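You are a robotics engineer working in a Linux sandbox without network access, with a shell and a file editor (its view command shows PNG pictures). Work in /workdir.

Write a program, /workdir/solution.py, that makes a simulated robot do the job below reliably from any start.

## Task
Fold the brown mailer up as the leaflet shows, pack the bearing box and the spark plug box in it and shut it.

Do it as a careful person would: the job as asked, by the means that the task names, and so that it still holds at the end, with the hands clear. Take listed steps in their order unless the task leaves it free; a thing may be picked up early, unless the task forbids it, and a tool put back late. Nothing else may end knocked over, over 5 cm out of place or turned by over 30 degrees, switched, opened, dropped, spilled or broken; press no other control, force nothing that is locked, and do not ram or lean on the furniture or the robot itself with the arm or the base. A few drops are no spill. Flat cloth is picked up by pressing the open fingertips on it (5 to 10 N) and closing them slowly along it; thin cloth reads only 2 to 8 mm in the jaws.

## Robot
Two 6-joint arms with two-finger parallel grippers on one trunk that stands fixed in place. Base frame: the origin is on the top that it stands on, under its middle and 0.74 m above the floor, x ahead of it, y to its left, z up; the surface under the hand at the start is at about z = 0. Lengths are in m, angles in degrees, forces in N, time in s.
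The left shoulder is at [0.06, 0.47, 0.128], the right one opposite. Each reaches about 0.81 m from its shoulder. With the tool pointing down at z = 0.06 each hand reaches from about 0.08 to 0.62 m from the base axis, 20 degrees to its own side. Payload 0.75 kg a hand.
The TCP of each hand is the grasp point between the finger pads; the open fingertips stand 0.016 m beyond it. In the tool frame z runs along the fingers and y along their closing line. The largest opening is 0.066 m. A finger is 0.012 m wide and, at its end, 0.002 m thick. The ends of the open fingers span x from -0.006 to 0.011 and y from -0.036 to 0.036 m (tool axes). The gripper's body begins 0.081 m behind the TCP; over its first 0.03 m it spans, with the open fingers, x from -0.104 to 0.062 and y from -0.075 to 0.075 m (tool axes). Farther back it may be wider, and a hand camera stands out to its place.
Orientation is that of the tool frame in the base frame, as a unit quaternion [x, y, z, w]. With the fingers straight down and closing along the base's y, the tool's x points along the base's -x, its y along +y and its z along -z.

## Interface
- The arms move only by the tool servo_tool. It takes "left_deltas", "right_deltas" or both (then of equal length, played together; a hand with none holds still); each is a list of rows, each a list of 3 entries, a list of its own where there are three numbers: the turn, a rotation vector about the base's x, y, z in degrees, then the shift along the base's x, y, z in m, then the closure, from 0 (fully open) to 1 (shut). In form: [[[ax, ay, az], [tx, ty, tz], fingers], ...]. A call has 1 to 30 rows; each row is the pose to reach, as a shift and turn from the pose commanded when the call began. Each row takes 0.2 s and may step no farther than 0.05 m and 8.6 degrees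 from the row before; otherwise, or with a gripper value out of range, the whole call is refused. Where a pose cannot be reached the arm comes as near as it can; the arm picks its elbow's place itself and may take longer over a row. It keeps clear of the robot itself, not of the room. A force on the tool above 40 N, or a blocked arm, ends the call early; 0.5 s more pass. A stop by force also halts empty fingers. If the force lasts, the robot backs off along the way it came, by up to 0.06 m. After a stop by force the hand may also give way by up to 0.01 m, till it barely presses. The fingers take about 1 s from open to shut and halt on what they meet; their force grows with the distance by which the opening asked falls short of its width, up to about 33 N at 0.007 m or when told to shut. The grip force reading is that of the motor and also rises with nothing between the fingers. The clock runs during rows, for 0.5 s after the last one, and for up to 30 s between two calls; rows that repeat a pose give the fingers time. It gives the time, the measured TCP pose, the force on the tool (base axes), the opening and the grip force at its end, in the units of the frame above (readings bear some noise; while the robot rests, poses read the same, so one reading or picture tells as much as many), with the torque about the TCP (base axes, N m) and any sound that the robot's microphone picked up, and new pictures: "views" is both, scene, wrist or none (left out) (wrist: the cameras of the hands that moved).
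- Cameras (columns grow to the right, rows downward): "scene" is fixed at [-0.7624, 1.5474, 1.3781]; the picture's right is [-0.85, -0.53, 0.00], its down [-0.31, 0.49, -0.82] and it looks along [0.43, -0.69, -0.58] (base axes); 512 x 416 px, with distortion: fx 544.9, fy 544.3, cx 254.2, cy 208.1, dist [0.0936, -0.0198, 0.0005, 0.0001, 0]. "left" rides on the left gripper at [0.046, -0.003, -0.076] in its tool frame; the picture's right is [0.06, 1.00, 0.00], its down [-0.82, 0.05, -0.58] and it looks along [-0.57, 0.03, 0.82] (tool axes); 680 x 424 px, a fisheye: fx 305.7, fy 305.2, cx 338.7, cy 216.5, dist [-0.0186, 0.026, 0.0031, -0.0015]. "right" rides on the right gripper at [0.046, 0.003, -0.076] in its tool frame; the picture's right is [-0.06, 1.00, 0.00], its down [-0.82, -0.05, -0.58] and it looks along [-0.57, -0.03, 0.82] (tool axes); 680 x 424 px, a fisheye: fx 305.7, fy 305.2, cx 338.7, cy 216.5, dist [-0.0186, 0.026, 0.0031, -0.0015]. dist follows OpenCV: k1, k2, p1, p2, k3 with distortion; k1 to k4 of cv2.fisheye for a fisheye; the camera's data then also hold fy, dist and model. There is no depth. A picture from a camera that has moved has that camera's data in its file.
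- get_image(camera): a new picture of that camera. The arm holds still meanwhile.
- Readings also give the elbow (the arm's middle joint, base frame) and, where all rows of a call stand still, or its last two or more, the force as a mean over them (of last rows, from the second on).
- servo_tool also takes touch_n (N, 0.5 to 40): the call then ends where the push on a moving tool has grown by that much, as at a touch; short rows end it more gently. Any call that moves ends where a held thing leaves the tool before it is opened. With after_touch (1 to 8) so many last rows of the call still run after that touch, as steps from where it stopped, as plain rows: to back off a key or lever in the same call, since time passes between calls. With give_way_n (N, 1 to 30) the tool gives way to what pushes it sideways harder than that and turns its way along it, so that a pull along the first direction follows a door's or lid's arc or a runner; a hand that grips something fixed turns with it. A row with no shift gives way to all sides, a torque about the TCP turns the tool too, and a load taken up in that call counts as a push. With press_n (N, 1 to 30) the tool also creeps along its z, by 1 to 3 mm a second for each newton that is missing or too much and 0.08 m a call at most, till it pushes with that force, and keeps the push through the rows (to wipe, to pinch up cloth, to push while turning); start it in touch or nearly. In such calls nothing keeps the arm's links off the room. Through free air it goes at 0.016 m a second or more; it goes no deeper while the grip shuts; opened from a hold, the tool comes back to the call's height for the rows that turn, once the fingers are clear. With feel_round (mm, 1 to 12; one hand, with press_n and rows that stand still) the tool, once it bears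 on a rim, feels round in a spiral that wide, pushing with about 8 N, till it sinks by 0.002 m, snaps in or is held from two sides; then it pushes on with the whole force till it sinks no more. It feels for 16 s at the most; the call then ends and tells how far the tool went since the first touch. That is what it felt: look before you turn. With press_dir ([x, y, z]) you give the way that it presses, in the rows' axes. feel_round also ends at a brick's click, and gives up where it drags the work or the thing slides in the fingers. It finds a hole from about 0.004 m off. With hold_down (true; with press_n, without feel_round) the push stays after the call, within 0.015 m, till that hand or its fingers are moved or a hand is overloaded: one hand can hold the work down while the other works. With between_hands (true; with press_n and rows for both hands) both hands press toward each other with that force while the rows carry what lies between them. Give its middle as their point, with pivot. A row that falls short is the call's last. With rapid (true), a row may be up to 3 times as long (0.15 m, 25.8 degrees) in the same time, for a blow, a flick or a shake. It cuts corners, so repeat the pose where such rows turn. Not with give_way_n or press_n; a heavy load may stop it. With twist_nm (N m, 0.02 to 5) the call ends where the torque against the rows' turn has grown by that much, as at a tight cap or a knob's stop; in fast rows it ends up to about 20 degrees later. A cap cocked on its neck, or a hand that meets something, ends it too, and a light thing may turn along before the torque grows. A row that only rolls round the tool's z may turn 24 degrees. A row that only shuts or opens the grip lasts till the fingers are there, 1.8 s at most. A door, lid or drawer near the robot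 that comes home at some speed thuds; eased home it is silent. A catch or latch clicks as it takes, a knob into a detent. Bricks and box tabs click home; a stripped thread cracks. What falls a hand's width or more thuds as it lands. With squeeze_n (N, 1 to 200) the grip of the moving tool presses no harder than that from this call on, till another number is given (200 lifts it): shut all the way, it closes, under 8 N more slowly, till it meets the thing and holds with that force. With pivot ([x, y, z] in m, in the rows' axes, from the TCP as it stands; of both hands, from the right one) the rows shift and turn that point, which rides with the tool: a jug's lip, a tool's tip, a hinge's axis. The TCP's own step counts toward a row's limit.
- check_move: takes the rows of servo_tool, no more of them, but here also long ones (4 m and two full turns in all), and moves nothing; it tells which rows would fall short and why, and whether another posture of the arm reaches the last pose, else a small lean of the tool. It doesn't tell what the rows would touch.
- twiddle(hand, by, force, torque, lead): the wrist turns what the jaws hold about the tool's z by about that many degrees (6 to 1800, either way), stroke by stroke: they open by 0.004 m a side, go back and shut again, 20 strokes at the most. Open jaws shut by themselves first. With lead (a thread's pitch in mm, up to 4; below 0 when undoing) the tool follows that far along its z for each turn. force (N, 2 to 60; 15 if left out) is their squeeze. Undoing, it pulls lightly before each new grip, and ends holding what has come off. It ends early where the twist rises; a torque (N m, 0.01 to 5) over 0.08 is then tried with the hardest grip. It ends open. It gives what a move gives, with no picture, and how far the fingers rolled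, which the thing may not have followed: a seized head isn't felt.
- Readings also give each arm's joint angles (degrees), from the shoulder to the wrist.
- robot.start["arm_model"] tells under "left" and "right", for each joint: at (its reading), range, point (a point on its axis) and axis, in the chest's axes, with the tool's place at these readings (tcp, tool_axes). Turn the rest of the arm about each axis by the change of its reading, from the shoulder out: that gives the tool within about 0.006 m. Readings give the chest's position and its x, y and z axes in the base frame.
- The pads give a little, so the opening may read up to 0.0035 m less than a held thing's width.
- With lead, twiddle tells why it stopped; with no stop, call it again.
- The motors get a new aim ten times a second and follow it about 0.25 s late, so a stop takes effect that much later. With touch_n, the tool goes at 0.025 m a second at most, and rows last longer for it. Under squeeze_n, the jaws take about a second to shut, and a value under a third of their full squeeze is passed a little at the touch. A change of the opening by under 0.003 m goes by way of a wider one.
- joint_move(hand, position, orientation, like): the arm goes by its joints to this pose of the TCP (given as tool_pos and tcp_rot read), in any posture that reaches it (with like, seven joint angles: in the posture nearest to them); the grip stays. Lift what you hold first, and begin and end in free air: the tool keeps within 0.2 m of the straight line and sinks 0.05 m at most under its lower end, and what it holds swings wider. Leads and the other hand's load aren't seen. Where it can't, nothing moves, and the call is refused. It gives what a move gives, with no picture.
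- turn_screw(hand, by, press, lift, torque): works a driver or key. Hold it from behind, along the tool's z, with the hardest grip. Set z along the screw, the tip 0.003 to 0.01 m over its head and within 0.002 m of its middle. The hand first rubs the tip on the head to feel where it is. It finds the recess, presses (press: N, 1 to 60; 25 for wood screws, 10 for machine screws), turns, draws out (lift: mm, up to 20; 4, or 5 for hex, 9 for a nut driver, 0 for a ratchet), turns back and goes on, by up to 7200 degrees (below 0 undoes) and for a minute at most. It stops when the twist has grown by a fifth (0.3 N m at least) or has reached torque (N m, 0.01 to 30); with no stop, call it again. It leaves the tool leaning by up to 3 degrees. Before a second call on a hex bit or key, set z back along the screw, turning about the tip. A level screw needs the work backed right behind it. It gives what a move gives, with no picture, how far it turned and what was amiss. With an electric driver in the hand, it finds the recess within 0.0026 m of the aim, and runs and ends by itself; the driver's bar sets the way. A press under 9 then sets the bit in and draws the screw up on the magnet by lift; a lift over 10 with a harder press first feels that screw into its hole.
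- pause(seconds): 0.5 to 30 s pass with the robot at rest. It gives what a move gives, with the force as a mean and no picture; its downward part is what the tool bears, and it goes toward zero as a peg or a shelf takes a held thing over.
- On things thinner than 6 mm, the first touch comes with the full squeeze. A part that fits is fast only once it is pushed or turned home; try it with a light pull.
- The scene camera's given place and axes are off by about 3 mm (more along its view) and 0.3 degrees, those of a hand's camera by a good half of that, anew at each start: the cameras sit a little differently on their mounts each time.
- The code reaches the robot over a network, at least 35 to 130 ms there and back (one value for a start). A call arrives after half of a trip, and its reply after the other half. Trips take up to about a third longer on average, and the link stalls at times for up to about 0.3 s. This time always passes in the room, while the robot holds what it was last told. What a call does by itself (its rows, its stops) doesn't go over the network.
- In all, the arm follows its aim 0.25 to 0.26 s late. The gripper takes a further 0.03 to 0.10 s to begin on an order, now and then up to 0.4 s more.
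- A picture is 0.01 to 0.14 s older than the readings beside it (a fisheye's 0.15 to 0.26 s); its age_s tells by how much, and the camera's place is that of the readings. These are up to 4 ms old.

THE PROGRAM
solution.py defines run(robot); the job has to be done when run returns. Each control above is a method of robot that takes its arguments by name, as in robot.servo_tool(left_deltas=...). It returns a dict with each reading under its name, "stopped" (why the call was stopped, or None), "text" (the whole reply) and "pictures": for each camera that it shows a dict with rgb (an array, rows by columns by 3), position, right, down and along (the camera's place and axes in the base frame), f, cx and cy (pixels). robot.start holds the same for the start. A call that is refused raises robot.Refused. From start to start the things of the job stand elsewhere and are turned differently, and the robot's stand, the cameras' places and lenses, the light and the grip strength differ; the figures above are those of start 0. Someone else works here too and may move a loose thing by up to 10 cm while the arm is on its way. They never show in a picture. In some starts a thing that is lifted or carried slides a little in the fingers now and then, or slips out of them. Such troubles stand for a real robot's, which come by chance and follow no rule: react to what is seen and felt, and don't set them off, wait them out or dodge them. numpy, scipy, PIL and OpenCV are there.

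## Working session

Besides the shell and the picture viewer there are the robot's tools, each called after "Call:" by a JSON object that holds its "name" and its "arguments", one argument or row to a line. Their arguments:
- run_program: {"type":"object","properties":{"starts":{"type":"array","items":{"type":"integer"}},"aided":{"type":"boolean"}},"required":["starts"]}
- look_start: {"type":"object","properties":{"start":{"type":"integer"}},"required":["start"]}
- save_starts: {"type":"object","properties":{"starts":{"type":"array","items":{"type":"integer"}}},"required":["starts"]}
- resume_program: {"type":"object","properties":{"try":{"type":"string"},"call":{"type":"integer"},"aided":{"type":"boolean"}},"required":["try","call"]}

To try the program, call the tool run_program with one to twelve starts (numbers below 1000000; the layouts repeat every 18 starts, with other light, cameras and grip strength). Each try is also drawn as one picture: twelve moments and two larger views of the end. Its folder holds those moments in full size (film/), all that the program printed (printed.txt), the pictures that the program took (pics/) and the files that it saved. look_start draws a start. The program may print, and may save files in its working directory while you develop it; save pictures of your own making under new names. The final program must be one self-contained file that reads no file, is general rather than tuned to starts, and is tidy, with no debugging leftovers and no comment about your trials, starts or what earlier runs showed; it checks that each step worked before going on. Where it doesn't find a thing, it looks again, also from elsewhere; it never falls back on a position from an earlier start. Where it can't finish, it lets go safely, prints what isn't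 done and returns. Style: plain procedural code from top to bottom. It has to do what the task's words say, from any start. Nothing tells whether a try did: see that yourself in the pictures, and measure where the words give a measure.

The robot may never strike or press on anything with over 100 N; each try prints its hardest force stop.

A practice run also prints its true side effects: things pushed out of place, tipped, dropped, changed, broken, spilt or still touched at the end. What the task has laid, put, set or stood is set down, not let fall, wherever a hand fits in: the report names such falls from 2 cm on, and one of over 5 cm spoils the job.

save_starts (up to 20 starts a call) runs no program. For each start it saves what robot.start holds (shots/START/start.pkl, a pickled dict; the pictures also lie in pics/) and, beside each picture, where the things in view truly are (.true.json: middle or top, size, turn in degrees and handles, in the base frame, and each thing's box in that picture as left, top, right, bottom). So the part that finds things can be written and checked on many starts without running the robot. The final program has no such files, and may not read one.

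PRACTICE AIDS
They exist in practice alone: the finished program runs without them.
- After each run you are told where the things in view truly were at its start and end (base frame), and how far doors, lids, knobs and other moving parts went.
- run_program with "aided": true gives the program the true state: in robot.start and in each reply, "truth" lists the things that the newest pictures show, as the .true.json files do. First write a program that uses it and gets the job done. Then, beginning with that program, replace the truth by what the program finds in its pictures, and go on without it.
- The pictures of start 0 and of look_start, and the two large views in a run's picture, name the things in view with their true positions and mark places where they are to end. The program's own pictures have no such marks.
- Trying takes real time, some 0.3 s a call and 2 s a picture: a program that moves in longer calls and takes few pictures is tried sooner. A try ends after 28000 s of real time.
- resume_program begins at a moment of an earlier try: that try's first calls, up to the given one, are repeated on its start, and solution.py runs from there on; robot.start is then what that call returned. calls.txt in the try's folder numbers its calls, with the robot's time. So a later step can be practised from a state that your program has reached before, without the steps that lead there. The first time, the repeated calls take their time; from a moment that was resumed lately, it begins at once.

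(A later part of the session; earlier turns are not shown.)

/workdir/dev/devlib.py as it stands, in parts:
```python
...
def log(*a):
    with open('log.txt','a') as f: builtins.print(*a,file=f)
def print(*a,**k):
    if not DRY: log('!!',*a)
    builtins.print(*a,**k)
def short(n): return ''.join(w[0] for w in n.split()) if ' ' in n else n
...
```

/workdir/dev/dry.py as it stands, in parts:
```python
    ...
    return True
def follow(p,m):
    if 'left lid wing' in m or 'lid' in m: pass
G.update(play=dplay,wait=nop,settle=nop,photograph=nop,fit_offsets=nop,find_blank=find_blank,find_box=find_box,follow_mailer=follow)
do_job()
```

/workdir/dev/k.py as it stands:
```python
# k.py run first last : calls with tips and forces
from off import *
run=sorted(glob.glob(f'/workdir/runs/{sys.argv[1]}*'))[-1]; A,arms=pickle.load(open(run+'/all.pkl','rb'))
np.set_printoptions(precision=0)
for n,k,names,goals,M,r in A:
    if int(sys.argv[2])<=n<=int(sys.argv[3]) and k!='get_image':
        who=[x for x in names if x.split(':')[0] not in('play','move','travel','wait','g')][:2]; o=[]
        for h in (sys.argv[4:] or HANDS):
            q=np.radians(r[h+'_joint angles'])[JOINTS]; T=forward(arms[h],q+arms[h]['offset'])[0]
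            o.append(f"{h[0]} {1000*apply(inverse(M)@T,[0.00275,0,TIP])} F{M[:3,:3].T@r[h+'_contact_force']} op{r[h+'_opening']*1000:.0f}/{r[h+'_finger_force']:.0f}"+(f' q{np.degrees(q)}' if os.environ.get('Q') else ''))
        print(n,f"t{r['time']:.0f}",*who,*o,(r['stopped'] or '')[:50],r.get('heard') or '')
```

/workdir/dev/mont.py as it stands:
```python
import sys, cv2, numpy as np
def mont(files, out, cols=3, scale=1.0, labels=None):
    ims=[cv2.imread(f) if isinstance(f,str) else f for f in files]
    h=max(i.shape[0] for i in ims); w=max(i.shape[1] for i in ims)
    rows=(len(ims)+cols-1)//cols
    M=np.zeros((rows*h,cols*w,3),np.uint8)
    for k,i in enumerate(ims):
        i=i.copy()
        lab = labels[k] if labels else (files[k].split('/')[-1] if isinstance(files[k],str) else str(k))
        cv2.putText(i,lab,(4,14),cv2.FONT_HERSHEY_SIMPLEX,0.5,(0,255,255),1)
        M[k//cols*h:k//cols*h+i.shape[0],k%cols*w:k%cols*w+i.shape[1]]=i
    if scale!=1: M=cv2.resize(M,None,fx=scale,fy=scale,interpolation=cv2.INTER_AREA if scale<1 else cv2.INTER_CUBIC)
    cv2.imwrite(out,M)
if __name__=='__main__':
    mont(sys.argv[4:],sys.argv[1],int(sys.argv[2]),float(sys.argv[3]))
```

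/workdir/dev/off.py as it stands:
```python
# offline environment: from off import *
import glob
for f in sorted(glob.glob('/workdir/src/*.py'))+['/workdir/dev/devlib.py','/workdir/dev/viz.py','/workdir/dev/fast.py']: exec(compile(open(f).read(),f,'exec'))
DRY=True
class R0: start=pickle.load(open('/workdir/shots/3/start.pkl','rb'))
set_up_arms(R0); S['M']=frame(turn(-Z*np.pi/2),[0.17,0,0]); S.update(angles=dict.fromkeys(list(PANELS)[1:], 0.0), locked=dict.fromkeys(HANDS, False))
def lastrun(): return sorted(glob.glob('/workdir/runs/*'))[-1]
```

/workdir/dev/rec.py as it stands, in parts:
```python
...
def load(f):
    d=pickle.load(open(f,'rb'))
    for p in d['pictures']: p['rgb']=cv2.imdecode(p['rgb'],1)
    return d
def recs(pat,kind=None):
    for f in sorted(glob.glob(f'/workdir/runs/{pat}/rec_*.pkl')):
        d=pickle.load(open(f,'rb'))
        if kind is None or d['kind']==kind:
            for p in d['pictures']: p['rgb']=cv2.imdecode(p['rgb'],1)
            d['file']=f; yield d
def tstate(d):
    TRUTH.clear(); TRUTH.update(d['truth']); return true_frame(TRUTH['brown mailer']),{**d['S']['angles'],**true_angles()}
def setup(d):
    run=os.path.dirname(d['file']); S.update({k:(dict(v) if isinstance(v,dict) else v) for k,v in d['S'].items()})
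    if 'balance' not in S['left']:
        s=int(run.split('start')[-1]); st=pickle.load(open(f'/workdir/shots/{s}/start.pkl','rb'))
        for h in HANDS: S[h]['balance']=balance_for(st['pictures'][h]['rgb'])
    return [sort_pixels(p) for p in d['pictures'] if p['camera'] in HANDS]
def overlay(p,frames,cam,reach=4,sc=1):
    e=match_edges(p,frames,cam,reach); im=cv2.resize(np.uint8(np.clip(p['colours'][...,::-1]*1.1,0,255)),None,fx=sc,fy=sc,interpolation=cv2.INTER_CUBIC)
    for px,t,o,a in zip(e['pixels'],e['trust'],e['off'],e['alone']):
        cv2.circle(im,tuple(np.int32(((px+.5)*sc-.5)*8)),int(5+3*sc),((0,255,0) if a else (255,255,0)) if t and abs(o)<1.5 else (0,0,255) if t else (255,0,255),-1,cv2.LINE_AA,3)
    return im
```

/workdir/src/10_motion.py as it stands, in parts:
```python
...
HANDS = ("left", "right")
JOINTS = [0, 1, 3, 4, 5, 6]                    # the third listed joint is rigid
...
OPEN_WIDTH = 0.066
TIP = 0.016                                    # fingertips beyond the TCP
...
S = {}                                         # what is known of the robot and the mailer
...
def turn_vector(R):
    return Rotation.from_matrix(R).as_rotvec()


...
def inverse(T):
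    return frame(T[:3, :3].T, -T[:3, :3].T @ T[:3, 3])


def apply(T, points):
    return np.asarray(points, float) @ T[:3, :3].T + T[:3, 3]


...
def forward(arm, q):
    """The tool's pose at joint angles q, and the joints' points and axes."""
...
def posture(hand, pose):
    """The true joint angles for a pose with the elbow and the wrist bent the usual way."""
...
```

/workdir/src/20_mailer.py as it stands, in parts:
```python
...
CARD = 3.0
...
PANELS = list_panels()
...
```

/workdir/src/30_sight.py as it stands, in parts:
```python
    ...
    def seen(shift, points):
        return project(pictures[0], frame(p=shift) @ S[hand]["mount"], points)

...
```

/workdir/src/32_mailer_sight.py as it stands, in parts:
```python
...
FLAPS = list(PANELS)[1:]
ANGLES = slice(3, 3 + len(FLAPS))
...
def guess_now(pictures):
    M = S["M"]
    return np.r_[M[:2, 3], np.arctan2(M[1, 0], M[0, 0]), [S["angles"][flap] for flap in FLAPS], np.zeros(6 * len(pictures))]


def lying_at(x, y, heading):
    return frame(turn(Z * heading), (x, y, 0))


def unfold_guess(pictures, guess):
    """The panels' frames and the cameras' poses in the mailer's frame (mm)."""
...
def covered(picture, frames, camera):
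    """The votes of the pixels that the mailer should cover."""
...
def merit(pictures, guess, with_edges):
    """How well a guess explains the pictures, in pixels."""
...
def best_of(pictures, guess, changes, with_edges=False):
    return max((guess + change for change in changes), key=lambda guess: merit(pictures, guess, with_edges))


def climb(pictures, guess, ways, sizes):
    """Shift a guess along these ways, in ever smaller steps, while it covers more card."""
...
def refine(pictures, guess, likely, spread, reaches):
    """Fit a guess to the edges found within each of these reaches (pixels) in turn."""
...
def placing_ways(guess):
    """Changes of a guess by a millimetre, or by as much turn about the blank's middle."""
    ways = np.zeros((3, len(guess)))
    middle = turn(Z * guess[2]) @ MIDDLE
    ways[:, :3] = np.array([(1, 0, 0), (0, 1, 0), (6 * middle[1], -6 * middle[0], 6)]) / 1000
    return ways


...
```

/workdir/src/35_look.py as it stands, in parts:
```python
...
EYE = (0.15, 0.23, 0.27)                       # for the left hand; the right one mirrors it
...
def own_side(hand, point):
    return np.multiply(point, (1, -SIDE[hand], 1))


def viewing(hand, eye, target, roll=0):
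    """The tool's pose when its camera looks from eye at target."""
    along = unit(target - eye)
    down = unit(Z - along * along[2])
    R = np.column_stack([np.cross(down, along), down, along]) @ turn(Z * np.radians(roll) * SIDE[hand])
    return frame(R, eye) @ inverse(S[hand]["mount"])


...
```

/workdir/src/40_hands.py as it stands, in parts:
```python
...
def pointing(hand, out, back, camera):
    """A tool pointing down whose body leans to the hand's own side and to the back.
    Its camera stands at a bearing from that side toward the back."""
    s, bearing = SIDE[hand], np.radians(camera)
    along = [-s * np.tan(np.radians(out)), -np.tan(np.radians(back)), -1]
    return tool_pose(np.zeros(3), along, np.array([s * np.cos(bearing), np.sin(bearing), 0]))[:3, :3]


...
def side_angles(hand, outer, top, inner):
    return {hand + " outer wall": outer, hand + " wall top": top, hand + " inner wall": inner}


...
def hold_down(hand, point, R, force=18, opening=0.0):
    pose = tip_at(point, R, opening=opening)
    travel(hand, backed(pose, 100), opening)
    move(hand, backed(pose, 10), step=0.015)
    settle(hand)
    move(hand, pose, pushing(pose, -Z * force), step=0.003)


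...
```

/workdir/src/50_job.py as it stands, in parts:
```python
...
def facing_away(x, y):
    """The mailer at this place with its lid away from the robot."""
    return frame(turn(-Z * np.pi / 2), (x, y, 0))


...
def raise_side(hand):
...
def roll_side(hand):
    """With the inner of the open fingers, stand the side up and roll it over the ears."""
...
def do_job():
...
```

```bash
cd /workdir && for d in runs/*; do n=$(ls $d | grep -c rec_); [ $n -gt 0 ] && echo -n "$(basename $d):$n "; done; echo; cat >> src/32_mailer_sight.py <<'E'


def bending_way(guess, changes):
    way = np.zeros(len(guess))
    way[ANGLES] = [changes.get(flap, 0) for flap in FLAPS]
    return way


def scan_flaps(pictures, guess, flaps, changes, doubt):
    """Try these changes (degrees) on each flap in turn: with the flaps that hang on it, and with those turning back."""
    for flap in flaps:
        angle = guess[ANGLES][FLAPS.index(flap)]
        child = next((other for other in flaps if PANELS[other][0] == flap and "ear" not in other), None)
        for counter in (0, 1.5) if child else (0,):
            way = bending_way(guess, {flap: 1, child: -counter})
            tried = [change for change in changes if -20 * (PANELS[flap][0] != "base") - 1 < angle + change < 130]
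            change = max(tried + [0], key=lambda change: merit(pictures, guess + change * way, True) - doubt * abs(change) ** 0.7)
            guess, angle = guess + change * way, angle + change
    return guess


def follow_mailer(pictures, expected):
    """Bring what is known of the mailer up to date, and tell whether it then agrees with the pictures."""
    guess = guess_now(pictures)
    hoped = bending_way(guess, {flap: angle - S["angles"][flap] for flap, angle in expected.items()})
    guess = climb(pictures, guess + hoped, placing_ways(guess), (8, 3))
    if hoped.any():
        guess = best_of(pictures, guess, np.outer(np.arange(-1, 0.35, 0.1), hoped), True)
    moved = [flap for flap in FLAPS if flap in expected]
    frames = unfold_guess([], guess)[0]
    loose = [flap for flap, T in zip(FLAPS, frames[1:]) if flap in moved or T[2, 2] < 0.998]
    guess = scan_flaps(pictures, guess, moved, np.arange(-96, 97, 6), 15)
    guess = climb(pictures, guess, placing_ways(guess), (4, 2))
    guess = scan_flaps(pictures, guess, loose, (-14, -8, -4, 4, 8, 14), 30)
    spread = np.r_[0.02, 0.02, 0.1, [6.0 * (flap in loose) for flap in FLAPS], np.full(6 * len(pictures), 0.004)]
    guess, matches = refine(pictures, guess, guess, spread, (10, 6, 4, 3))
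    S["M"], S["angles"] = lying_at(*guess[:3]), dict(zip(FLAPS, guess[ANGLES]))
    frames, cameras = unfold_guess(pictures, guess)
    votes = np.concatenate([covered(picture, frames, camera) for picture, camera in zip(pictures, cameras)])
    ends = np.concatenate([edges["off"][edges["alone"] & (edges["trust"] > 0)] for edges in matches])
    return guess, (votes < 0).sum() / (votes > 0).sum(), (np.abs(ends) < 1.2).sum(), len(ends)
E
cd dev; cat > t34.py <<'E'
from rec import *
from mont import mont
from multiprocessing import Pool
cv2.setNumThreads(1)
def one(a):
    f,prev=a; d=load(f); d['file']=f; P=setup(d); M,A=tstate(d); exp={k:S['angles'][k] for k in d['args'][0]}
    if prev: S['angles'].update({k:prev[k] for k in exp})
    if len(exp)>8: exp=dict(S['angles'])
    t=time.process_time(); g,bad,n,N=follow_mailer(P,exp); t=time.process_time()-t
    e=(S['M'][:3,3]-M[:3,3])*1000; dy=np.degrees(turn_vector(S['M'][:3,:3]@M[:3,:3].T))[2]
    F,C=unfold_guess(P,g); name=f.split('/')[3]+'_'+f.split('_')[-2]
    cv2.imwrite(f'/tmp/ov/{name}.png',np.hstack([overlay(p,F,c) for p,c in zip(P,C)]))
    return f"{name} {t:.1f}s bad {bad:.3f} {n}/{N} M {e[0]:.0f} {e[1]:.0f} {dy:.1f} "+' '.join(f"{short(k)}{'*'*(k in exp)}={A[k]:.0f}{S['angles'][k]-A[k]:+.0f}" for k in FLAPS if abs(S['angles'][k]-A[k])>2.5 or (k in exp and len(exp)<8))
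os.makedirs('/tmp/ov',exist_ok=True); J=[]
for pat in sys.argv[1:]:
    prev=None
    for f in sorted(glob.glob(f'/workdir/runs/{pat}/rec_*.pkl')):
        d=pickle.load(open(f,'rb'))
        if d['kind']=='follow': J.append((f,prev)); prev=tstate(d)[1]
with Pool(2) as p:
    for l in p.imap(one,J): print(l)
E
OMP_NUM_THREADS=1 OPENBLAS_NUM_THREADS=1 python3 t34.py 066_start8 066_start0 066_start9
```

```text
065_start3:14 065_start8:36 066_start0:33 066_start1:37 066_start2:22 066_start3:41 066_start4:13 066_start5:34 066_start8:33 066_start9:28 067_start0:37 067_start13:37 067_start2:37 067_start5:17 067_start8:17 
066_start8_0057 0.1s bad 0.016 294/298 M -1 1 0.5 
066_start8_0069 0.1s bad 0.015 296/297 M 0 2 -0.3 
066_start8_0078 0.1s bad 0.015 305/306 M 1 2 0.3 
066_start8_0087 0.1s bad 0.015 293/296 M 0 2 0.7 
066_start8_0096 0.1s bad 0.016 298/301 M 1 1 -0.1 
066_start8_0110 0.3s bad 0.019 157/157 M -2 1 0.3 bw*=0+0 lid*=8-0
066_start8_0125 0.6s bad 0.013 271/273 M 1 1 0.1 bw*=32-1 lid*=12+1
066_start8_0135 0.3s bad 0.016 294/299 M -2 2 -0.0 lid=12-3
066_start8_0152 0.3s bad 0.041 148/152 M 1 4 -0.2 fw*=14+1 bw=29+6 lid=11-8 tf=0-13
066_start8_0167 0.6s bad 0.017 326/336 M -1 2 -0.3 fw*=81+0
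066_start8_0188 0.8s bad 0.013 368/385 M -1 2 -0.0 bw*=86+0 lid*=12-0
066_start8_0199 0.5s bad 0.016 344/360 M -1 2 -0.2 bw=86-3
066_start8_0218 0.7s bad 0.018 360/384 M -1 2 0.0 bw*=71+0 rbe*=90-0
066_start8_0238 0.7s bad 0.015 350/360 M -1 2 0.3 fw*=77+0 rfe*=90-2
066_start8_0259 0.8s bad 0.015 356/362 M -1 2 0.2 bw*=71+0 lbe*=85-1
066_start8_0279 0.7s bad 0.016 363/385 M -2 2 0.1 fw*=78+1 lfe*=87+0
066_start8_0295 0.7s bad 0.015 330/335 M -1 2 0.4 fw*=87+0
066_start8_0320 0.6s bad 0.015 359/362 M -1 2 0.3 bw*=87-0
066_start8_0334 0.4s bad 0.012 90/91 M -1 3 0.6 row*=0+2 riw*=1-3
066_start8_0344 0.4s bad 0.009 89/90 M -1 2 0.7 rfe=90-4 rbe=90-3 row*=2-1 riw*=1+3
066_start8_0354 0.4s bad 0.010 88/89 M -1 1 0.7 fw=87+4 rbe=90-3 row*=5-2 riw*=1+5
066_start8_0469 1.6s bad 0.012 316/320 M -1 2 -0.1 rfe*=90+0 rbe*=87+3 row*=52-1 rwt*=33+12 riw*=73-12
066_start8_0477 2.6s bad 0.013 317/321 M -1 2 -0.1 rfe*=90+5
066_start8_0485 2.4s bad 0.013 318/324 M -1 2 -0.1 lwt*=-0-5 liw*=0+4
066_start8_0493 2.2s bad 0.014 314/317 M -1 2 -0.1 
066_start0_0056 0.1s bad 0.023 297/298 M 0 -1 0.2 
066_start0_0076 1.9s bad 0.025 292/296 M -1 -0 -0.1 
066_start0_0090 0.2s bad 0.030 153/154 M -1 -0 -0.3 bw*=0+0 lid*=3-0
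066_start0_0099 0.3s bad 0.024 153/154 M -1 -0 0.1 bw*=0+0 lid*=14-0
066_start0_0114 0.6s bad 0.019 266/273 M -0 -1 0.2 bw*=31-0 lid*=15+1
066_start0_0124 0.3s bad 0.021 287/293 M -1 -0 0.2 bw=31-3
066_start0_0141 0.2s bad 0.035 144/147 M -1 -1 -0.3 fw*=4-1
066_start0_0153 0.3s bad 0.027 143/144 M -1 -1 -0.1 fw*=25+1 lid=14+3
066_start0_0168 0.5s bad 0.024 326/332 M -1 -1 -0.2 fw*=86+0
066_start0_0189 0.7s bad 0.019 342/355 M -1 0 -0.3 bw*=84+0 lid*=15-0
066_start0_0200 0.4s bad 0.024 314/323 M -1 -0 -0.4 bw=84-3 tf=-1-3
066_start0_0221 0.6s bad 0.023 313/327 M -0 -0 -0.3 bw*=72+1 rbe*=87-1
066_start0_0242 0.6s bad 0.020 358/364 M -1 -1 -0.3 fw*=77-0 rfe*=86-0
066_start0_0263 0.6s bad 0.020 370/379 M -1 -1 -0.3 bw*=70+1 tf=-1-3 lbe*=86-1
066_start0_0282 0.6s bad 0.019 355/365 M -1 -0 -0.3 fw*=77+0 lfe*=89-1
066_start0_0299 0.5s bad 0.021 347/363 M -1 -1 -0.3 fw*=87-1
066_start0_0324 0.5s bad 0.020 358/364 M -0 0 -0.4 bw*=85+0
066_start0_0343 2.1s bad 0.020 340/347 M -1 -1 0.4 tf*=-1-3 lwt*=-0-3 liw*=0+3
066_start0_0363 2.1s bad 0.020 325/330 M -1 0 0.0 lwt*=-0-10 liw*=0+11
066_start0_0374 0.4s bad 0.022 346/356 M -0 -0 0.2 
066_start0_0387 0.3s bad 0.015 94/95 M -1 -0 0.4 row*=0+0 riw*=0-0
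066_start0_0396 0.3s bad 0.018 91/96 M -2 0 0.5 row*=0-0 riw*=0+1
066_start0_0409 2.2s bad 0.021 328/338 M -1 -0 -0.0 tf*=-1-3 rwt*=-0+7 riw*=0-7
066_start0_0424 0.3s bad 0.020 96/99 M -2 -0 0.2 row*=0-0 riw*=1+2
066_start0_0437 2.5s bad 0.018 318/329 M -1 -1 -0.3 lwt*=-0+7 liw*=0-7
066_start9_0027 0.1s bad 0.024 304/305 M 1 -0 0.1 
066_start9_0036 0.1s bad 0.023 297/299 M 1 -0 0.0 
066_start9_0045 0.1s bad 0.025 295/299 M 1 0 0.1 
066_start9_0059 0.2s bad 0.026 155/156 M -0 0 0.0 bw*=0-0 lid*=3-0
066_start9_0069 0.3s bad 0.027 154/155 M -0 1 0.6 bw*=0+0 lid*=16-0
066_start9_0086 0.7s bad 0.021 270/278 M 1 0 0.4 bw*=30-0 lid*=17-0
066_start9_0096 0.3s bad 0.021 289/295 M 1 0 -0.2 bw=30-3
066_start9_0113 0.3s bad 0.043 139/142 M 2 1 0.3 fw*=16+1
066_start9_0127 0.6s bad 0.022 328/336 M 1 0 0.1 fw*=84+0
066_start9_0146 0.7s bad 0.018 340/362 M 1 1 -0.4 bw*=86-1 lid*=16+1
066_start9_0157 0.5s bad 0.022 330/344 M 1 0 0.4 bw=86-3
066_start9_0176 0.6s bad 0.020 274/281 M 2 -0 -0.4 bw*=74-0 rbe*=79-1
066_start9_0195 0.7s bad 0.020 326/334 M 2 0 -0.4 fw*=76+0 tf=-1+4 rfe*=88-2
066_start9_0215 0.7s bad 0.019 333/340 M 2 0 -0.4 bw*=73+0 lbe*=88-1
066_start9_0234 0.7s bad 0.019 318/331 M 2 1 -0.4 fw*=77+0 lfe*=90-1
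066_start9_0250 0.5s bad 0.020 316/325 M 2 1 -0.3 fw*=87-0
066_start9_0273 0.6s bad 0.021 349/356 M 1 -0 -0.4 bw*=86+0
066_start9_0287 0.4s bad 0.015 99/102 M 0 1 -0.1 row*=0-2 riw*=1+7
066_start9_0297 0.3s bad 0.014 99/101 M 0 1 -0.0 row*=3-1 riw*=1+4
066_start9_0308 0.3s bad 0.014 98/101 M -0 0 0.2 row*=6-3 riw*=1+7
066_start9_0423 1.2s bad 0.016 300/316 M 1 -0 0.5 rfe*=88+1 rbe*=80+4 row*=51+1 rwt*=40+13 riw*=70-13
066_start9_0450 2.3s bad 0.016 311/323 M 1 -0 0.3 lwt*=-0+7 liw*=1-7 rfe*=87+5 rbe*=80+11 rwt*=40-4 riw*=71+4
066_start9_0479 2.3s bad 0.017 316/327 M 1 -1 0.1 rfe*=87+10 rbe*=79+5
066_start9_0487 2.3s bad 0.016 311/322 M 1 -0 0.0 rfe*=87+5
```

```bash
cd /workdir/dev && cat > t35.py <<'E'
from off import *
np.set_printoptions(precision=1)
for run in sorted(glob.glob('/workdir/runs/'+sys.argv[1])):
    A,arms=pickle.load(open(run+'/all.pkl','rb')); L={int(m[1]):m[2] for m in re.finditer(r'lift_edge n=(\d+).*?\)(.*)',open(run+'/log.txt').read())}
    o=[]
    for n,k,names,goals,M,r in A:
        nm=' '.join(names)
        if 'lift_edge' in nm and ('raise_side' in nm or len(sys.argv)>2):
            if k=='servo_tool' and 'look' not in nm and 'travel' not in nm and 'settle' not in nm:
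                h=min(HANDS,key=lambda h:abs(r[h+'_opening']-0.03)); q=np.radians(r[h+'_joint angles'])[JOINTS]; T=inverse(M)@forward(arms[h],q+arms[h]['offset'])[0]
                tips=[1000*apply(T,[0.00275,s*(r[h+'_opening']/2+0.001),TIP]) for s in(-1,1)]; t=min(tips,key=lambda t:t[2]); F=M[:3,:3].T@r[h+'_contact_force']; j=0 if 'raise_side' in nm else 1
                o.append(f"({abs(t[j]):.1f},{t[2]:.1f}|{F[j]:.0f},{F[2]:.0f}){'!'*bool(r['stopped'])}")
                if r['stopped']: print(run[-6:],n,*o); o=[]
            if n in L or (k=='get_image' and n+1 not in L): print(run[-6:],n,*o[:-1],L.get(n)); o=[]
E
python3 t35.py '066*'
```

```text
start0 333 (233.4,7.9|2,-0) (229.7,1.0|-5,-3)!
start0 353 (234.5,7.1|1,-0) (232.7,1.2|2,5)!
start0 387 (233.6,7.6|-1,2) (214.1,6.6|-2,1) (206.6,36.0|1,-10) (198.9,44.8|1,-3) (232.5,25.8|-1,-6)  bw=81
start0 396 (234.6,7.1|-1,1) (214.0,6.6|0,1) (207.0,35.6|1,-10) (198.7,45.1|-1,-0) (232.5,25.9|-2,-4)  
start0 399 (234.0,7.2|0,-1) (230.5,1.0|-7,-0)!
start0 424 (233.8,7.7|-1,0) (221.9,3.0|9,0) (207.4,35.1|1,-10) (198.3,44.8|-1,-2) (233.4,26.7|-2,-4)  
start0 427 (233.6,8.3|-2,1) (232.9,1.0|1,-3)!
start1 304 (233.8,6.2|-1,0) (214.3,5.7|-1,0) (206.3,36.4|2,-10) (200.1,44.2|5,-3) (233.5,26.0|-2,-4)  
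start1 313 (233.7,7.0|-0,2) (223.7,2.2|18,2) (207.2,35.7|1,-10) (199.5,44.5|2,-1) (232.7,25.2|-1,-5)  
start1 322 (233.3,7.8|-3,1) (223.3,2.9|12,5) (208.2,35.6|5,-7) (200.6,43.5|2,-1) (233.2,26.4|-3,-4)  riw=4
start1 332 (234.4,7.1|3,1) (222.6,1.3|8,3) (208.2,34.0|4,-10) (200.7,42.4|4,-5) (233.1,26.9|0,-2)  
start1 367 (235.3,5.9|0,-1) (223.9,1.5|10,1) (207.2,35.4|1,-10) (201.0,42.9|2,-3) (234.7,26.8|2,-5)  
start1 377 (234.9,8.2|-0,1) (222.0,2.8|11,3) (208.6,33.9|3,-10) (201.0,42.3|7,-2) (232.3,25.3|-2,-3)  
start1 387 (236.0,7.3|2,0) (222.6,1.7|12,5) (208.1,33.6|4,-10) (200.6,43.1|6,-2) (233.3,25.4|-1,-2)  
start1 397 (234.0,5.1|0,-0) (222.6,2.0|14,3) (208.0,34.1|4,-9) (201.4,42.2|5,-3) (233.2,25.5|-3,-4)  
start1 423 (235.4,6.9|0,-1) (221.6,3.3|14,2) (208.5,34.0|3,-9) (201.7,42.1|6,-3) (233.2,26.3|-3,-4)  
start1 432 (233.1,6.9|-1,1) (221.9,2.6|11,2) (207.6,33.6|4,-11) (199.3,43.0|6,-3) (232.2,25.8|-0,-4)  
start5 345 (234.6,6.9|2,-1) (225.6,0.1|14,2) (206.3,35.8|1,-10) (199.3,42.9|4,-5) (232.9,26.0|-1,-2)  
start5 356 (234.6,6.6|1,-0) (225.5,-0.5|15,-1) (206.2,33.8|1,-11) (197.8,44.0|-2,0) (233.2,25.6|-1,-3)  
start5 365 (233.6,7.4|4,-1) (225.8,-0.3|17,-1) (207.8,33.8|4,-11) (200.5,41.3|5,-5) (232.8,25.4|-1,-3)  row=4
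start8 334 (233.6,8.0|1,-2) (223.0,2.1|12,-0) (206.5,35.7|0,-9) (199.8,44.6|3,-3) (234.3,26.1|1,-3)  
start8 344 (234.6,5.3|2,-2) (222.6,1.6|10,1) (209.1,35.7|3,-9) (200.7,44.9|1,-0) (232.9,26.6|1,-4)  
start8 354 (235.1,6.0|1,0) (220.8,1.6|7,-1) (206.9,36.2|0,-9) (200.7,44.3|2,0) (232.4,24.9|-2,-5)  row=5
start9 287 (234.4,6.8|1,-1) (223.7,0.9|10,1) (205.5,35.9|1,-9) (199.0,44.4|2,-2) (232.9,26.5|3,-3)  
start9 297 (234.8,6.0|0,-2) (222.6,0.7|12,-0) (207.1,35.4|3,-8) (200.0,43.6|4,0) (232.6,25.4|1,-5)  row=3
start9 308 (234.5,6.2|4,-1) (220.7,1.1|7,1) (207.6,35.0|1,-10) (199.4,44.2|1,-1) (233.3,25.5|-1,-4)  row=6
```

```bash
cd /workdir/dev && cat viz.py fast.py | head -140; grep -n "" ../runs/066_start0/log.txt | sed -n '/lock the right/,$p' | head -20 | cut -c1-260; grep -h "roll_ " ../runs/066_start{1,5,9}/log.txt | awk 'NR%7==1' | head
```

```text
# DEV: clearance + drawing (mm, mailer frame)
from scipy.spatial import ConvexHull
def _box(x,y,z): return np.array([(a,b,c) for a in x for b in y for c in z],float)
def grip_parts(o):
    P_={}
    for s in (1,-1):
        f=np.concatenate([_box(x,[s*(o/2+y[0]),s*(o/2+y[1])],[z]) for z,x,y in ((16,(-3,8.5),(0,2)),(-20,(-17,15),(3.5,19)),(-45,(-26,22),(6,25)))])
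        P_['finger%+d'%s]=f; P_['root%+d'%s]=_box((-26,27),(s*(o/2+6),s*(o/2+25)),(-36,-81))
    P_.update(rail=_box((-28,25),(-75,75),(-102,-81)),motor=_box((-40,15),(-30,30),(-135,-95)),bracket=_box((-112,-40),(-22,22),(-135,-97)),cam=_box((25,62),(-13,13),(-93,-73)),wrist=_box((-38,38),(-38,38),(-225,-135)))
    return P_
def to_mm(T):
    T=inverse(S['M'])@T; T[:3,3]*=1000; return T
def _rod(a,b,r):
    z=unit(b-a); x=unit(np.cross(z,[0.3,0.2,1])); y=np.cross(z,x)
    return np.array([p+r*(np.cos(t)*x+np.sin(t)*y) for p in (a,b) for t in np.arange(8)*np.pi/4])
def arm_solids(hand,pose=None,opening=None):
    arm=S[hand]; q=arm['q']+arm['offset']; bad=0
    if pose is not None: q,bad=solve_joints(arm,pose,q)
    T,pts,_=forward(arm,q); o=(arm['opening'] if opening is None else opening)*1000
    G={k:apply(to_mm(T),v) for k,v in grip_parts(o).items()}; pts=apply(inverse(S['M']),pts)*1000
    G['forearm']=_rod(pts[2],pts[4],28)
    return G,q,bad
def mailer_solids(ang):
    F=panel_frames(ang); return {n:apply(F[n],[(u,v,z) for z in (0,3) for u,v in PANELS[n][3]]) for n in PANELS}
def mast_solids():
    f=lambda p:apply(inverse(S['M']),p)*1000
    return {'leaflet':f(np.array([(0.465+0.58*z+d,y,z) for y in (-0.3,0.2) for z in (0,0.27) for d in (0,0.1)])),'mastfoot':_rod(f([0,0,0.004]),f([0,0,0.09]),48),'mast':_rod(f([0,0,0.09]),f([-0.08,0,0.5]),30)}
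def _hull(P_):
    h=ConvexHull(P_); E=set()
    for i,(s,nb) in enumerate(zip(h.simplices,h.neighbors)):
        for k in range(3):
            if h.equations[i,:3]@h.equations[nb[k],:3]<0.9999: E.add(tuple(sorted(np.delete(s,k))))
    pts=np.concatenate([np.linspace(P_[a],P_[b],int(np.linalg.norm(P_[a]-P_[b])/4)+2) for a,b in E])
    return h,pts,E
def gaps(A,B,lim=15):
    HA={k:_hull(v) for k,v in A.items()}; HB={k:_hull(v) for k,v in B.items()}; out={}
    sd=lambda h,p:(p@h.equations[:,:3].T+h.equations[:,3]).max(1).min()
    for b,(hb,pb,_) in HB.items():
        d,a=min((min(sd(ha,pb),sd(hb,pa)),a) for a,(ha,pa,_) in HA.items())
        if d<lim: out[b]=f'{a}:{d:.0f}'
    return out
def clear(hand,pose,opening,ang,other=None,lim=12):
    G,q,bad=arm_solids(hand,pose,opening); B={**mailer_solids(ang),**mast_solids()}
    if other: B.update({'o_'+k:v for k,v in arm_solids(*other)[0].items()})
    low=min((v[:,2].min(),k) for k,v in G.items() if 'finger' not in k)
    return f"q={np.degrees(q).round()} {'UNREACH %.0f'%(bad*1000) if bad>1e-3 else ''} low={low[1]}:{low[0]:.0f} {gaps(G,B,lim)}"
def draw(groups,views=((0,0),(90,0),(-35,35)),size=420,span=420,centre=(0,20,90),label=''):
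    ims=[]
    for az,el in views:
        a,e=np.radians([az,el]); r=np.array([np.cos(a),np.sin(a),0]); f=np.array([-np.sin(a)*np.cos(e),np.cos(a)*np.cos(e),-np.sin(e)]); up=np.cross(r,f)
        im=np.full((size,size,3),245,np.uint8); zb=np.full((size,size),1e9); k=size/span; yy,xx=np.mgrid[:size,:size]
        pr=lambda p:np.c_[(p-centre)@r*k+size/2,size/2-(p-centre)@up*k,(p-centre)@f]
        for G,col in groups:
            for P_ in G.values():
                h=ConvexHull(P_); Q=pr(P_)
                for s,eq in zip(h.simplices,h.equations):
                    if eq[:3]@f>-1e-3: continue
                    m=np.zeros((size,size),np.uint8); cv2.fillConvexPoly(m,(Q[s,:2]*16).astype(np.int32),1,8,4); m=m>0
                    c=np.linalg.lstsq(np.c_[Q[s,:2],np.ones(3)],Q[s,2],rcond=None)[0]; z=np.clip(c[0]*xx[m]+c[1]*yy[m]+c[2],Q[s,2].min(),Q[s,2].max())
                    w=z<zb[m]; Y_,X_=yy[m][w],xx[m][w]; zb[Y_,X_]=z[w]; im[Y_,X_]=np.array(col)*(0.6+0.4*abs(eq[:3]@unit([0.3,-0.5,0.8])))
        edge=(np.abs(cv2.Laplacian(np.minimum(zb,900),cv2.CV_64F))>5); im[edge]=im[edge]//2
        if el==0: y=int(size/2+centre[2]*k); im[y,:]=(0,120,0)
        ims.append(im)
    im=np.hstack(ims); cv2.putText(im,label,(4,14),0,0.5,(0,0,200)); return im
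def picture(ang,L=(None,None),R=(None,None),**kw):
    return draw([(mailer_solids(ang),(110,170,225)),(arm_solids('left',*L)[0],(220,150,150)),(arm_solids('right',*R)[0],(150,150,220)),(mast_solids(),(170,170,170))],**kw)
def seed(hand,pose):
    "follow from the parked pose so that the posture is the natural one"
    arm=S[hand]; s=1 if hand=='left' else -1
    a=tool_pose(np.array([0.22,s*0.24,0.15]),[0,-s*0.2,-1],np.array([-1.,s,0])); q=arm.setdefault('q_start',arm['q'])
    q,_=solve_joints(arm,a,q)
    for t in np.linspace(0,1,12): q,_=solve_joints(arm,blend(a,pose,t),q)
    arm['q']=q
def chk(hand,pose,op,ang,other=None,lim=12,tag=''):
    pose=pose[0] if isinstance(pose,tuple) else pose
    seed(hand,pose)
    if other: seed(other[0],other[1])
    print(tag,clear(hand,pose,op,ang,other,lim))
# DEV fast clearance
class Body:
    def __init__(s,parts):
        s.names=list(parts); H=[_hull(v) for v in parts.values()]
        s.eq=[np.unique(h.equations.round(5),axis=0) for h,_,_ in H]; P_=[np.unique((p/3).round()*3,axis=0) if False else p[::2] for _,p,_ in H]
        s.pts=np.concatenate(P_+[v for v in parts.values()]); s.own=np.concatenate([[k]*len(p) for k,p in enumerate(P_)]+[[k]*len(v) for k,v in enumerate(parts.values())])
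        s.E=np.concatenate(s.eq).astype(np.float32); s.cut=np.cumsum([0]+[len(e) for e in s.eq])[:-1]
    def sd(s,p): return np.maximum.reduceat(p.astype(np.float32)@s.E[:,:3].T+s.E[:,3],s.cut,axis=1)
_G={}
def gripper(o):
    o=round(o*1000)
    if o not in _G: _G[o]=Body(grip_parts(o))
    return _G[o]
_W={}
def world(ang):
    k=(tuple(sorted(ang.items())),S['M'].round(4).tobytes())
    if k not in _W: _W[k]=Body({**mailer_solids(ang),**mast_solids()})
    return _W[k]
def room(T,o,B,TB=np.eye(4),near=14,slope=True):
    "least clearance of the gripper at T (mm, mailer frame) from body B; near the fingertips it is scaled up"
    G=gripper(o); rel=inverse(TB)@T
    def weigh(d,p):
        r=np.hypot(TIP*1000-p[:,2],np.maximum(0,np.abs(p[:,1])-o*500)) if slope else np.full(len(p),99.)
        return np.where(r[:,None]<near,99,d*np.maximum(1,60/np.maximum(r,1))[:,None])
    a=weigh(B.sd(apply(rel,G.pts)),G.pts); p=apply(inverse(rel),B.pts); b=weigh(G.sd(p),p)
    i,j=np.unravel_index(a.argmin(),a.shape); k,l=np.unravel_index(b.argmin(),b.shape)
    out=min((a[i,j],G.names[G.own[i]]+'/'+B.names[j]),(b[k,l],G.names[l]+'/'+B.names[B.own[k]]))
    if slope:
        z=weigh(apply(T,G.pts)[:,2:3],G.pts)[:,0]; out=min(out,(z.min(),G.names[G.own[z.argmin()]]+'/bench'))
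    return out
natural=posture
def judge(hand,states,q5min=20):
    "states: (pose, opening, angles, other pose or None, other opening)"
    worst=(99,''); q=None; Q=[]
    for pose,o,ang,op,oo in states:
        T=to_mm(pose); worst=min(worst,room(T,o,world(ang)))
        if op is not None:
            d,n=room(T,o,gripper(oo),to_mm(op),slope=False); worst=min(worst,(d*0.7,n+'*'))
    if worst[0]<S.get('floor',-99): return worst,None
    for pose,*_ in states:
        q,bad=natural(hand,pose) if q is None else solve_joints(S[hand],pose,q); Q.append(np.degrees(q).round())
        lim=np.degrees(np.minimum(q-S[hand]['limits'][0],S[hand]['limits'][1]-q)).min()
        worst=min(worst,(-bad*1e4 if bad>1e-3 else 99,'reach'),(lim*1.5,'limit'),((abs(np.degrees(q[4]))-q5min)*1.5+10,'straight'))
    return worst,Q
def search(hand,make,lo,hi,n=250,show=3,seed=0,**kw):
    rng=np.random.default_rng(seed); lo,hi=np.array(lo,float),np.array(hi,float); res=[]; S['floor']=-99
    for k in range(n):
        if k<n//2: x=rng.uniform(lo,hi)
        else: x=np.clip(res[rng.integers(min(4,len(res)))][1]+rng.normal(size=len(lo))*(hi-lo)*0.08*(1.1-k/n)*2,lo,hi)
        x=x.round(); w,Q=judge(hand,make(*x),**kw); res.append((w,x,Q)); res.sort(key=lambda r:-r[0][0])
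        if len(res)>6: S['floor']=res[5][0][0]
    S['floor']=-99
    for w,x,Q in res[:show]: print(f'{w[0]:.1f} {w[1]}',x,Q and Q[0],Q and Q[-1])
    return res[0][1]
40:> lock the right side fold_side ck 324
41:    333  stopped in row 9 (right hand): the force on the tool passed its limit at 40 N (the readings are from after the
42:!! lock the right side: stopped in row 9 (right hand): the force on the tool passed its limit at 40 N (the readings are from after the stop); the commanded pose is now the measured one
43:carry_out n=343 t=985 r=817 (251,13,-92) 
44:> lock the right side fold_side ck 343
45:    353  stopped in row 9 (right hand): the force on the tool passed its limit at 40 N (the readings are from after the
46:!! lock the right side: stopped in row 9 (right hand): the force on the tool passed its limit at 40 N (the readings are from after the stop); the commanded pose is now the measured one
47:carry_out n=363 t=1030 r=851 (251,23,-92) 
48:> lock the right side fold_side ck 363
49:slide_blank n=374 t=1058 r=871 (251,1,-91) 
50:lift_edge n=387 t=1097 r=901 (250,2,-91) bw=81
51:lift_edge n=396 t=1122 r=925 (250,2,-91) 
52:    399  stopped in row 9 (right hand): the force on the tool passed its limit at 40 N (the readings are from after the
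53:!! lock the right side: stopped in row 9 (right hand): the force on the tool passed its limit at 40 N (the readings are from after the stop); the commanded pose is now the measured one
54:carry_out n=409 t=1149 r=945 (251,11,-91) 
55:> lock the right side fold_side ck 409
56:lift_edge n=424 t=1192 r=978 (251,12,-91) 
57:    427  stopped in row 9 (right hand): the force on the tool passed its limit at 40 N (the readings are from after the
58:!! lock the right side: stopped in row 9 (right hand): the force on the tool passed its limit at 40 N (the readings are from after the stop); the commanded pose is now the measured one
59:carry_out n=437 t=1219 r=1003 (251,23,-91) 
      .roll_ 444 [86 4 7 89 90 85 80] tip 124 -15 82 F 5 -2 -1 op 40/0 M 0 0 2 t0
      .roll_ 552 [52 42 69 85 87 84 82] tip 122 -14 83 F -2 3 0 op 40/0 M -1 -1 2 t0
      .roll_ 381 [91 44 11 104 96 86 73] tip 97 -15 71 F -4 5 8 op 40/0 M 0 0 2 t0
      .roll_ 481 [51 35 78 89 81 86 82] tip 98 -18 69 F 3 0 0 op 40/0 M 1 0 2 t0
      .roll_ 513 [49 57 60 89 88 86 81] tip 96 -19 65 F 7 -9 29 op 40/1 M 1 0 2 t0
      .roll_ 334 [88 65 89 89 89 86 82] tip 86 -15 25 F -5 2 2 op 40/1 M 0 0 2 t0
      .roll_ 462 [48 40 70 87 80 86 82] tip 101 -17 77 F -3 3 2 op 40/0 M 0 -1 2 t0
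```

```bash
cd /workdir/dev && cat > dd.py <<'E'
# dry tools without running the job
import sys; _a=sys.argv; sys.argv=['x',os.environ.get('LAY','3') if 'os' in dir() else '3']
exec(open('/workdir/dev/dry.py').read().replace('do_job()\n','')); sys.argv=_a
def stage(M=(0.25,0),**k):
    S['M']=facing_away(*M); N={short(n):n for n in FLAPS}; S['angles']=dict.fromkeys(FLAPS,0.0); S['angles'].update({N[a]:b for a,b in k.items()})
    for h in HANDS:
        T=viewing(h,own_side(h,EYE),apply(S['M'],[0,0.01,0.03])); q=posture(h,T)[0]; S[h].update(goal=T,wanted=q,q=q,force=np.zeros(3),asked=OPEN_WIDTH)
EARS=dict(lfe=88,rfe=88,lbe=88,rbe=88)
E
sed -i "s/def follow(p,m):/def follow(p,m):\n    S['angles'].update(m); return True/" dry.py
cat > t36.py <<'E'
exec(open('dd.py').read())
stage(fw=87,bw=87,lid=15,**EARS)
hold_down('left', (-10, -5, CARD), pointing('left', 20, -8, 100))
raise_side('right')
S['angles'].update(side_angles('right',45,5,10))
roll_side('right')
E
EVERY=1 LIM=15 python3 t36.py
```

```text
l <module> 3 hold_down cam/tf:1@100 cam/lid:14@100 [  68    9  105    0   46 -120]
l <module> 3 hold_down cam/tf:2@17 cam/lid:3@17 cam/llw:8@17 [  68   22  103    0   34 -120]
l <module> 3 hold_down cam/lid:7@10 rail/lfe:10@40 finger+1/fw:11@40 [  68   23  103    0   33 -120]Traceback (most recent call last):
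  File "/workdir/dev/t36.py", line 4, in <module>
    raise_side('right')
    ~~~~~~~~~~^^^^^^^^^
  File "/workdir/src/50_job.py", line 242, in raise_side
    lift_edge(hand, flap, edge, s * X, facing(s * X, 22, -Y, 10), 50, 15, 4, 0, [hand + " outer wall"])
    ~~~~~~~~~^^^^^^^^^^^^^^^^^^^^^^^^^^^^^^^^^^^^^^^^^^^^^^^^^^^^^^^^^^^^^^^^^^^^^^^^^^^^^^^^^^^^^^^^^^
  File "/workdir/src/50_job.py", line 107, in lift_edge
    look({**dict.fromkeys(joints, 0), flap: 0.35 * angle}, [hand], (*np.multiply(edge, 0.7), 0))
    ~~~~^^^^^^^^^^^^^^^^^^^^^^^^^^^^^^^^^^^^^^^^^^^^^^^^^^^^^^^^^^^^^^^^^^^^^^^^^^^^^^^^^^^^^^^^
  File "/workdir/src/35_look.py", line 38, in look
    follow_mailer(take_pictures({hand: viewing(hand, own_side(hand, EYE), target) for hand in hands}), list(expected))
    ~~~~~~~~~~~~~^^^^^^^^^^^^^^^^^^^^^^^^^^^^^^^^^^^^^^^^^^^^^^^^^^^^^^^^^^^^^^^^^^^^^^^^^^^^^^^^^^^^^^^^^^^^^^^^^^^^^
  File "<string>", line 46, in follow
ValueError: dictionary update sequence element #0 has length 16; 2 is required
```

```bash
cd /workdir/dev && Q=1 python3 k.py 066_start0 329 336 right | cut -c1-230; Q=1 python3 k.py 066_start8 325 330 right| cut -c1-230; python3 - <<'E'
import pickle
A,arms=pickle.load(open('/workdir/runs/066_start0/all.pkl','rb'))
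for a in A:
    if a[0]==333: print({k:v for k,v in a[5].items() if 'left' not in k})
E
ls ../runs/066_start0/film
```

```text
329 t956 hold_down:528 fold_side:879 r [176. -70. 188.] F[-3. -0. -0.] op66/0 q[ 69. -14. 111.  -2.  74.   2.]  
330 t960 lift_edge:672 raise_side:816 r [218.  -1.  77.] F[ 1. -2.  0.] op30/0 q[ 38.  -5. 127.  27.  58.  21.]  
331 t962 lift_edge:673 raise_side:816 r [219.  -1.  14.] F[ 2. -3. -0.] op30/0 q[ 38.   3. 132.  33.  46.  12.]  
332 t963 settle:293 lift_edge:674 r [218.  -0.  13.] F[1. 1. 0.] op30/0 q[ 37.   3. 132.  33.  46.  12.]  
333 t965 lift_edge:675 raise_side:816 r [213.  -1.   8.] F[-5.  0. -3.] op34/0 q[ 38.   5. 132.  34.  44.  13.] stopped in row 9 (right hand): the force on the to 
334 t968 take_up_again:198 r [215.  -0.   7.] F[-5.  5.  1.] op31/0 q[ 38.   5. 132.  33.  44.  13.]  
335 t969 withdraw:570 carry_out:1094 r [216.   0.   7.] F[-5.  5.  0.] op31/0 q[ 38.   4. 132.  33.  44.  13.]  
336 t972 withdraw:571 carry_out:1094 r [216.   0.   7.] F[-4.  4.  0.] op31/0 q[ 38.   4. 132.  33.  44.  13.]  
325 t951 lift_edge:672 raise_side:816 r [219.  -1.  77.] F[ 2. -2. -1.] op30/0 q[ 36.  -5. 127.  24.  59.  20.]  
326 t953 lift_edge:673 raise_side:816 r [219.  -1.  14.] F[ 1. -4. -2.] op30/0 q[ 36.   4. 132.  30.  48.  10.]  
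327 t954 settle:293 lift_edge:674 r [219.  -1.  14.] F[ 3. -6. -2.] op30/0 q[ 36.   4. 132.  30.  48.  10.]  
328 t958 lift_edge:675 raise_side:816 r [207.   2.   8.] F[12.  1. -0.] op32/6 q[ 38.   5. 131.  31.  45.  11.]  
329 t962 lift_edge:676 raise_side:816 r [192.  -2.  42.] F[ 0. -0. -9.] op30/0 q[ 40.   2. 127.  28.  51.  18.]  
330 t966 lift_edge:676 raise_side:816 r [185.  -4.  51.] F[ 3. -2. -3.] op30/0 q[ 42.   2. 125.  27.  53.  21.]  
{'stopped': 'stopped in row 9 (right hand): the force on the tool passed its limit at 40 N (the readings are from after the stop); the commanded pose is now the measured one', 'time': 965.3, 'right_tool_pos': [0.25, -0.2202, 0.0214], 'right_tcp_rot': [-0.005, 0.979, 0.179, -0.095], 'right_contact_force': [0.5, 4.9, -2.6], 'right_wrist_torque': [0.36, -0.43, -0.24], 'right_opening': 0.0335, 'right_finger_force': 0.0, 'right_joint angles': [38.3, 4.6, 0.0, 131.9, 34.0, 44.5, 12.8], 'right_elbow': [0.126, -0.418, 0.4219], "right joints allow a turn about the tool's z of": [160.0, -180.0], 'chest position': [-0.0001, -0.0, 0.128], 'chest axes': [[1.0, 0.0001, 0.0001], [-0.0001, 1.0, 0.0], [-0.0001, 0.0, 1.0]], 'stops so far': '2, the hardest at 40 N', 'stopped in row 9 (right hand)': 'the force on the tool passed its limit at 40 N (the readings are from after the stop); the commanded pose is now the measured one'}
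00_0s.png
01_47s.png
02_100s.png
03_166s.png
04_256s.png
05_403s.png
06_540s.png
07_676s.png
08_811s.png
09_941s.png
10_1145s.png
11_1227s.png
```

```bash
cd /workdir/dev && cat > t37.py <<'E'
from rec import *
from mont import mont
ims=[];L=[]; seen=set()
for d in recs('066_start[0358]','box'):
    k=(d['file'].split('/')[3],d['call'])
    if d['call']>36 or (k,d['pictures'][0]['camera']) in seen: continue
    seen.add((k,d['pictures'][0]['camera'])); p=d['pictures'][0]; ims.append(p['rgb'][...,::-1]); L.append(f"{k} {d['args'][0]}")
mont(ims[:16],'../view/a.png',4,0.62,L)
E
python3 t37.py
```

```text
(no output)
```

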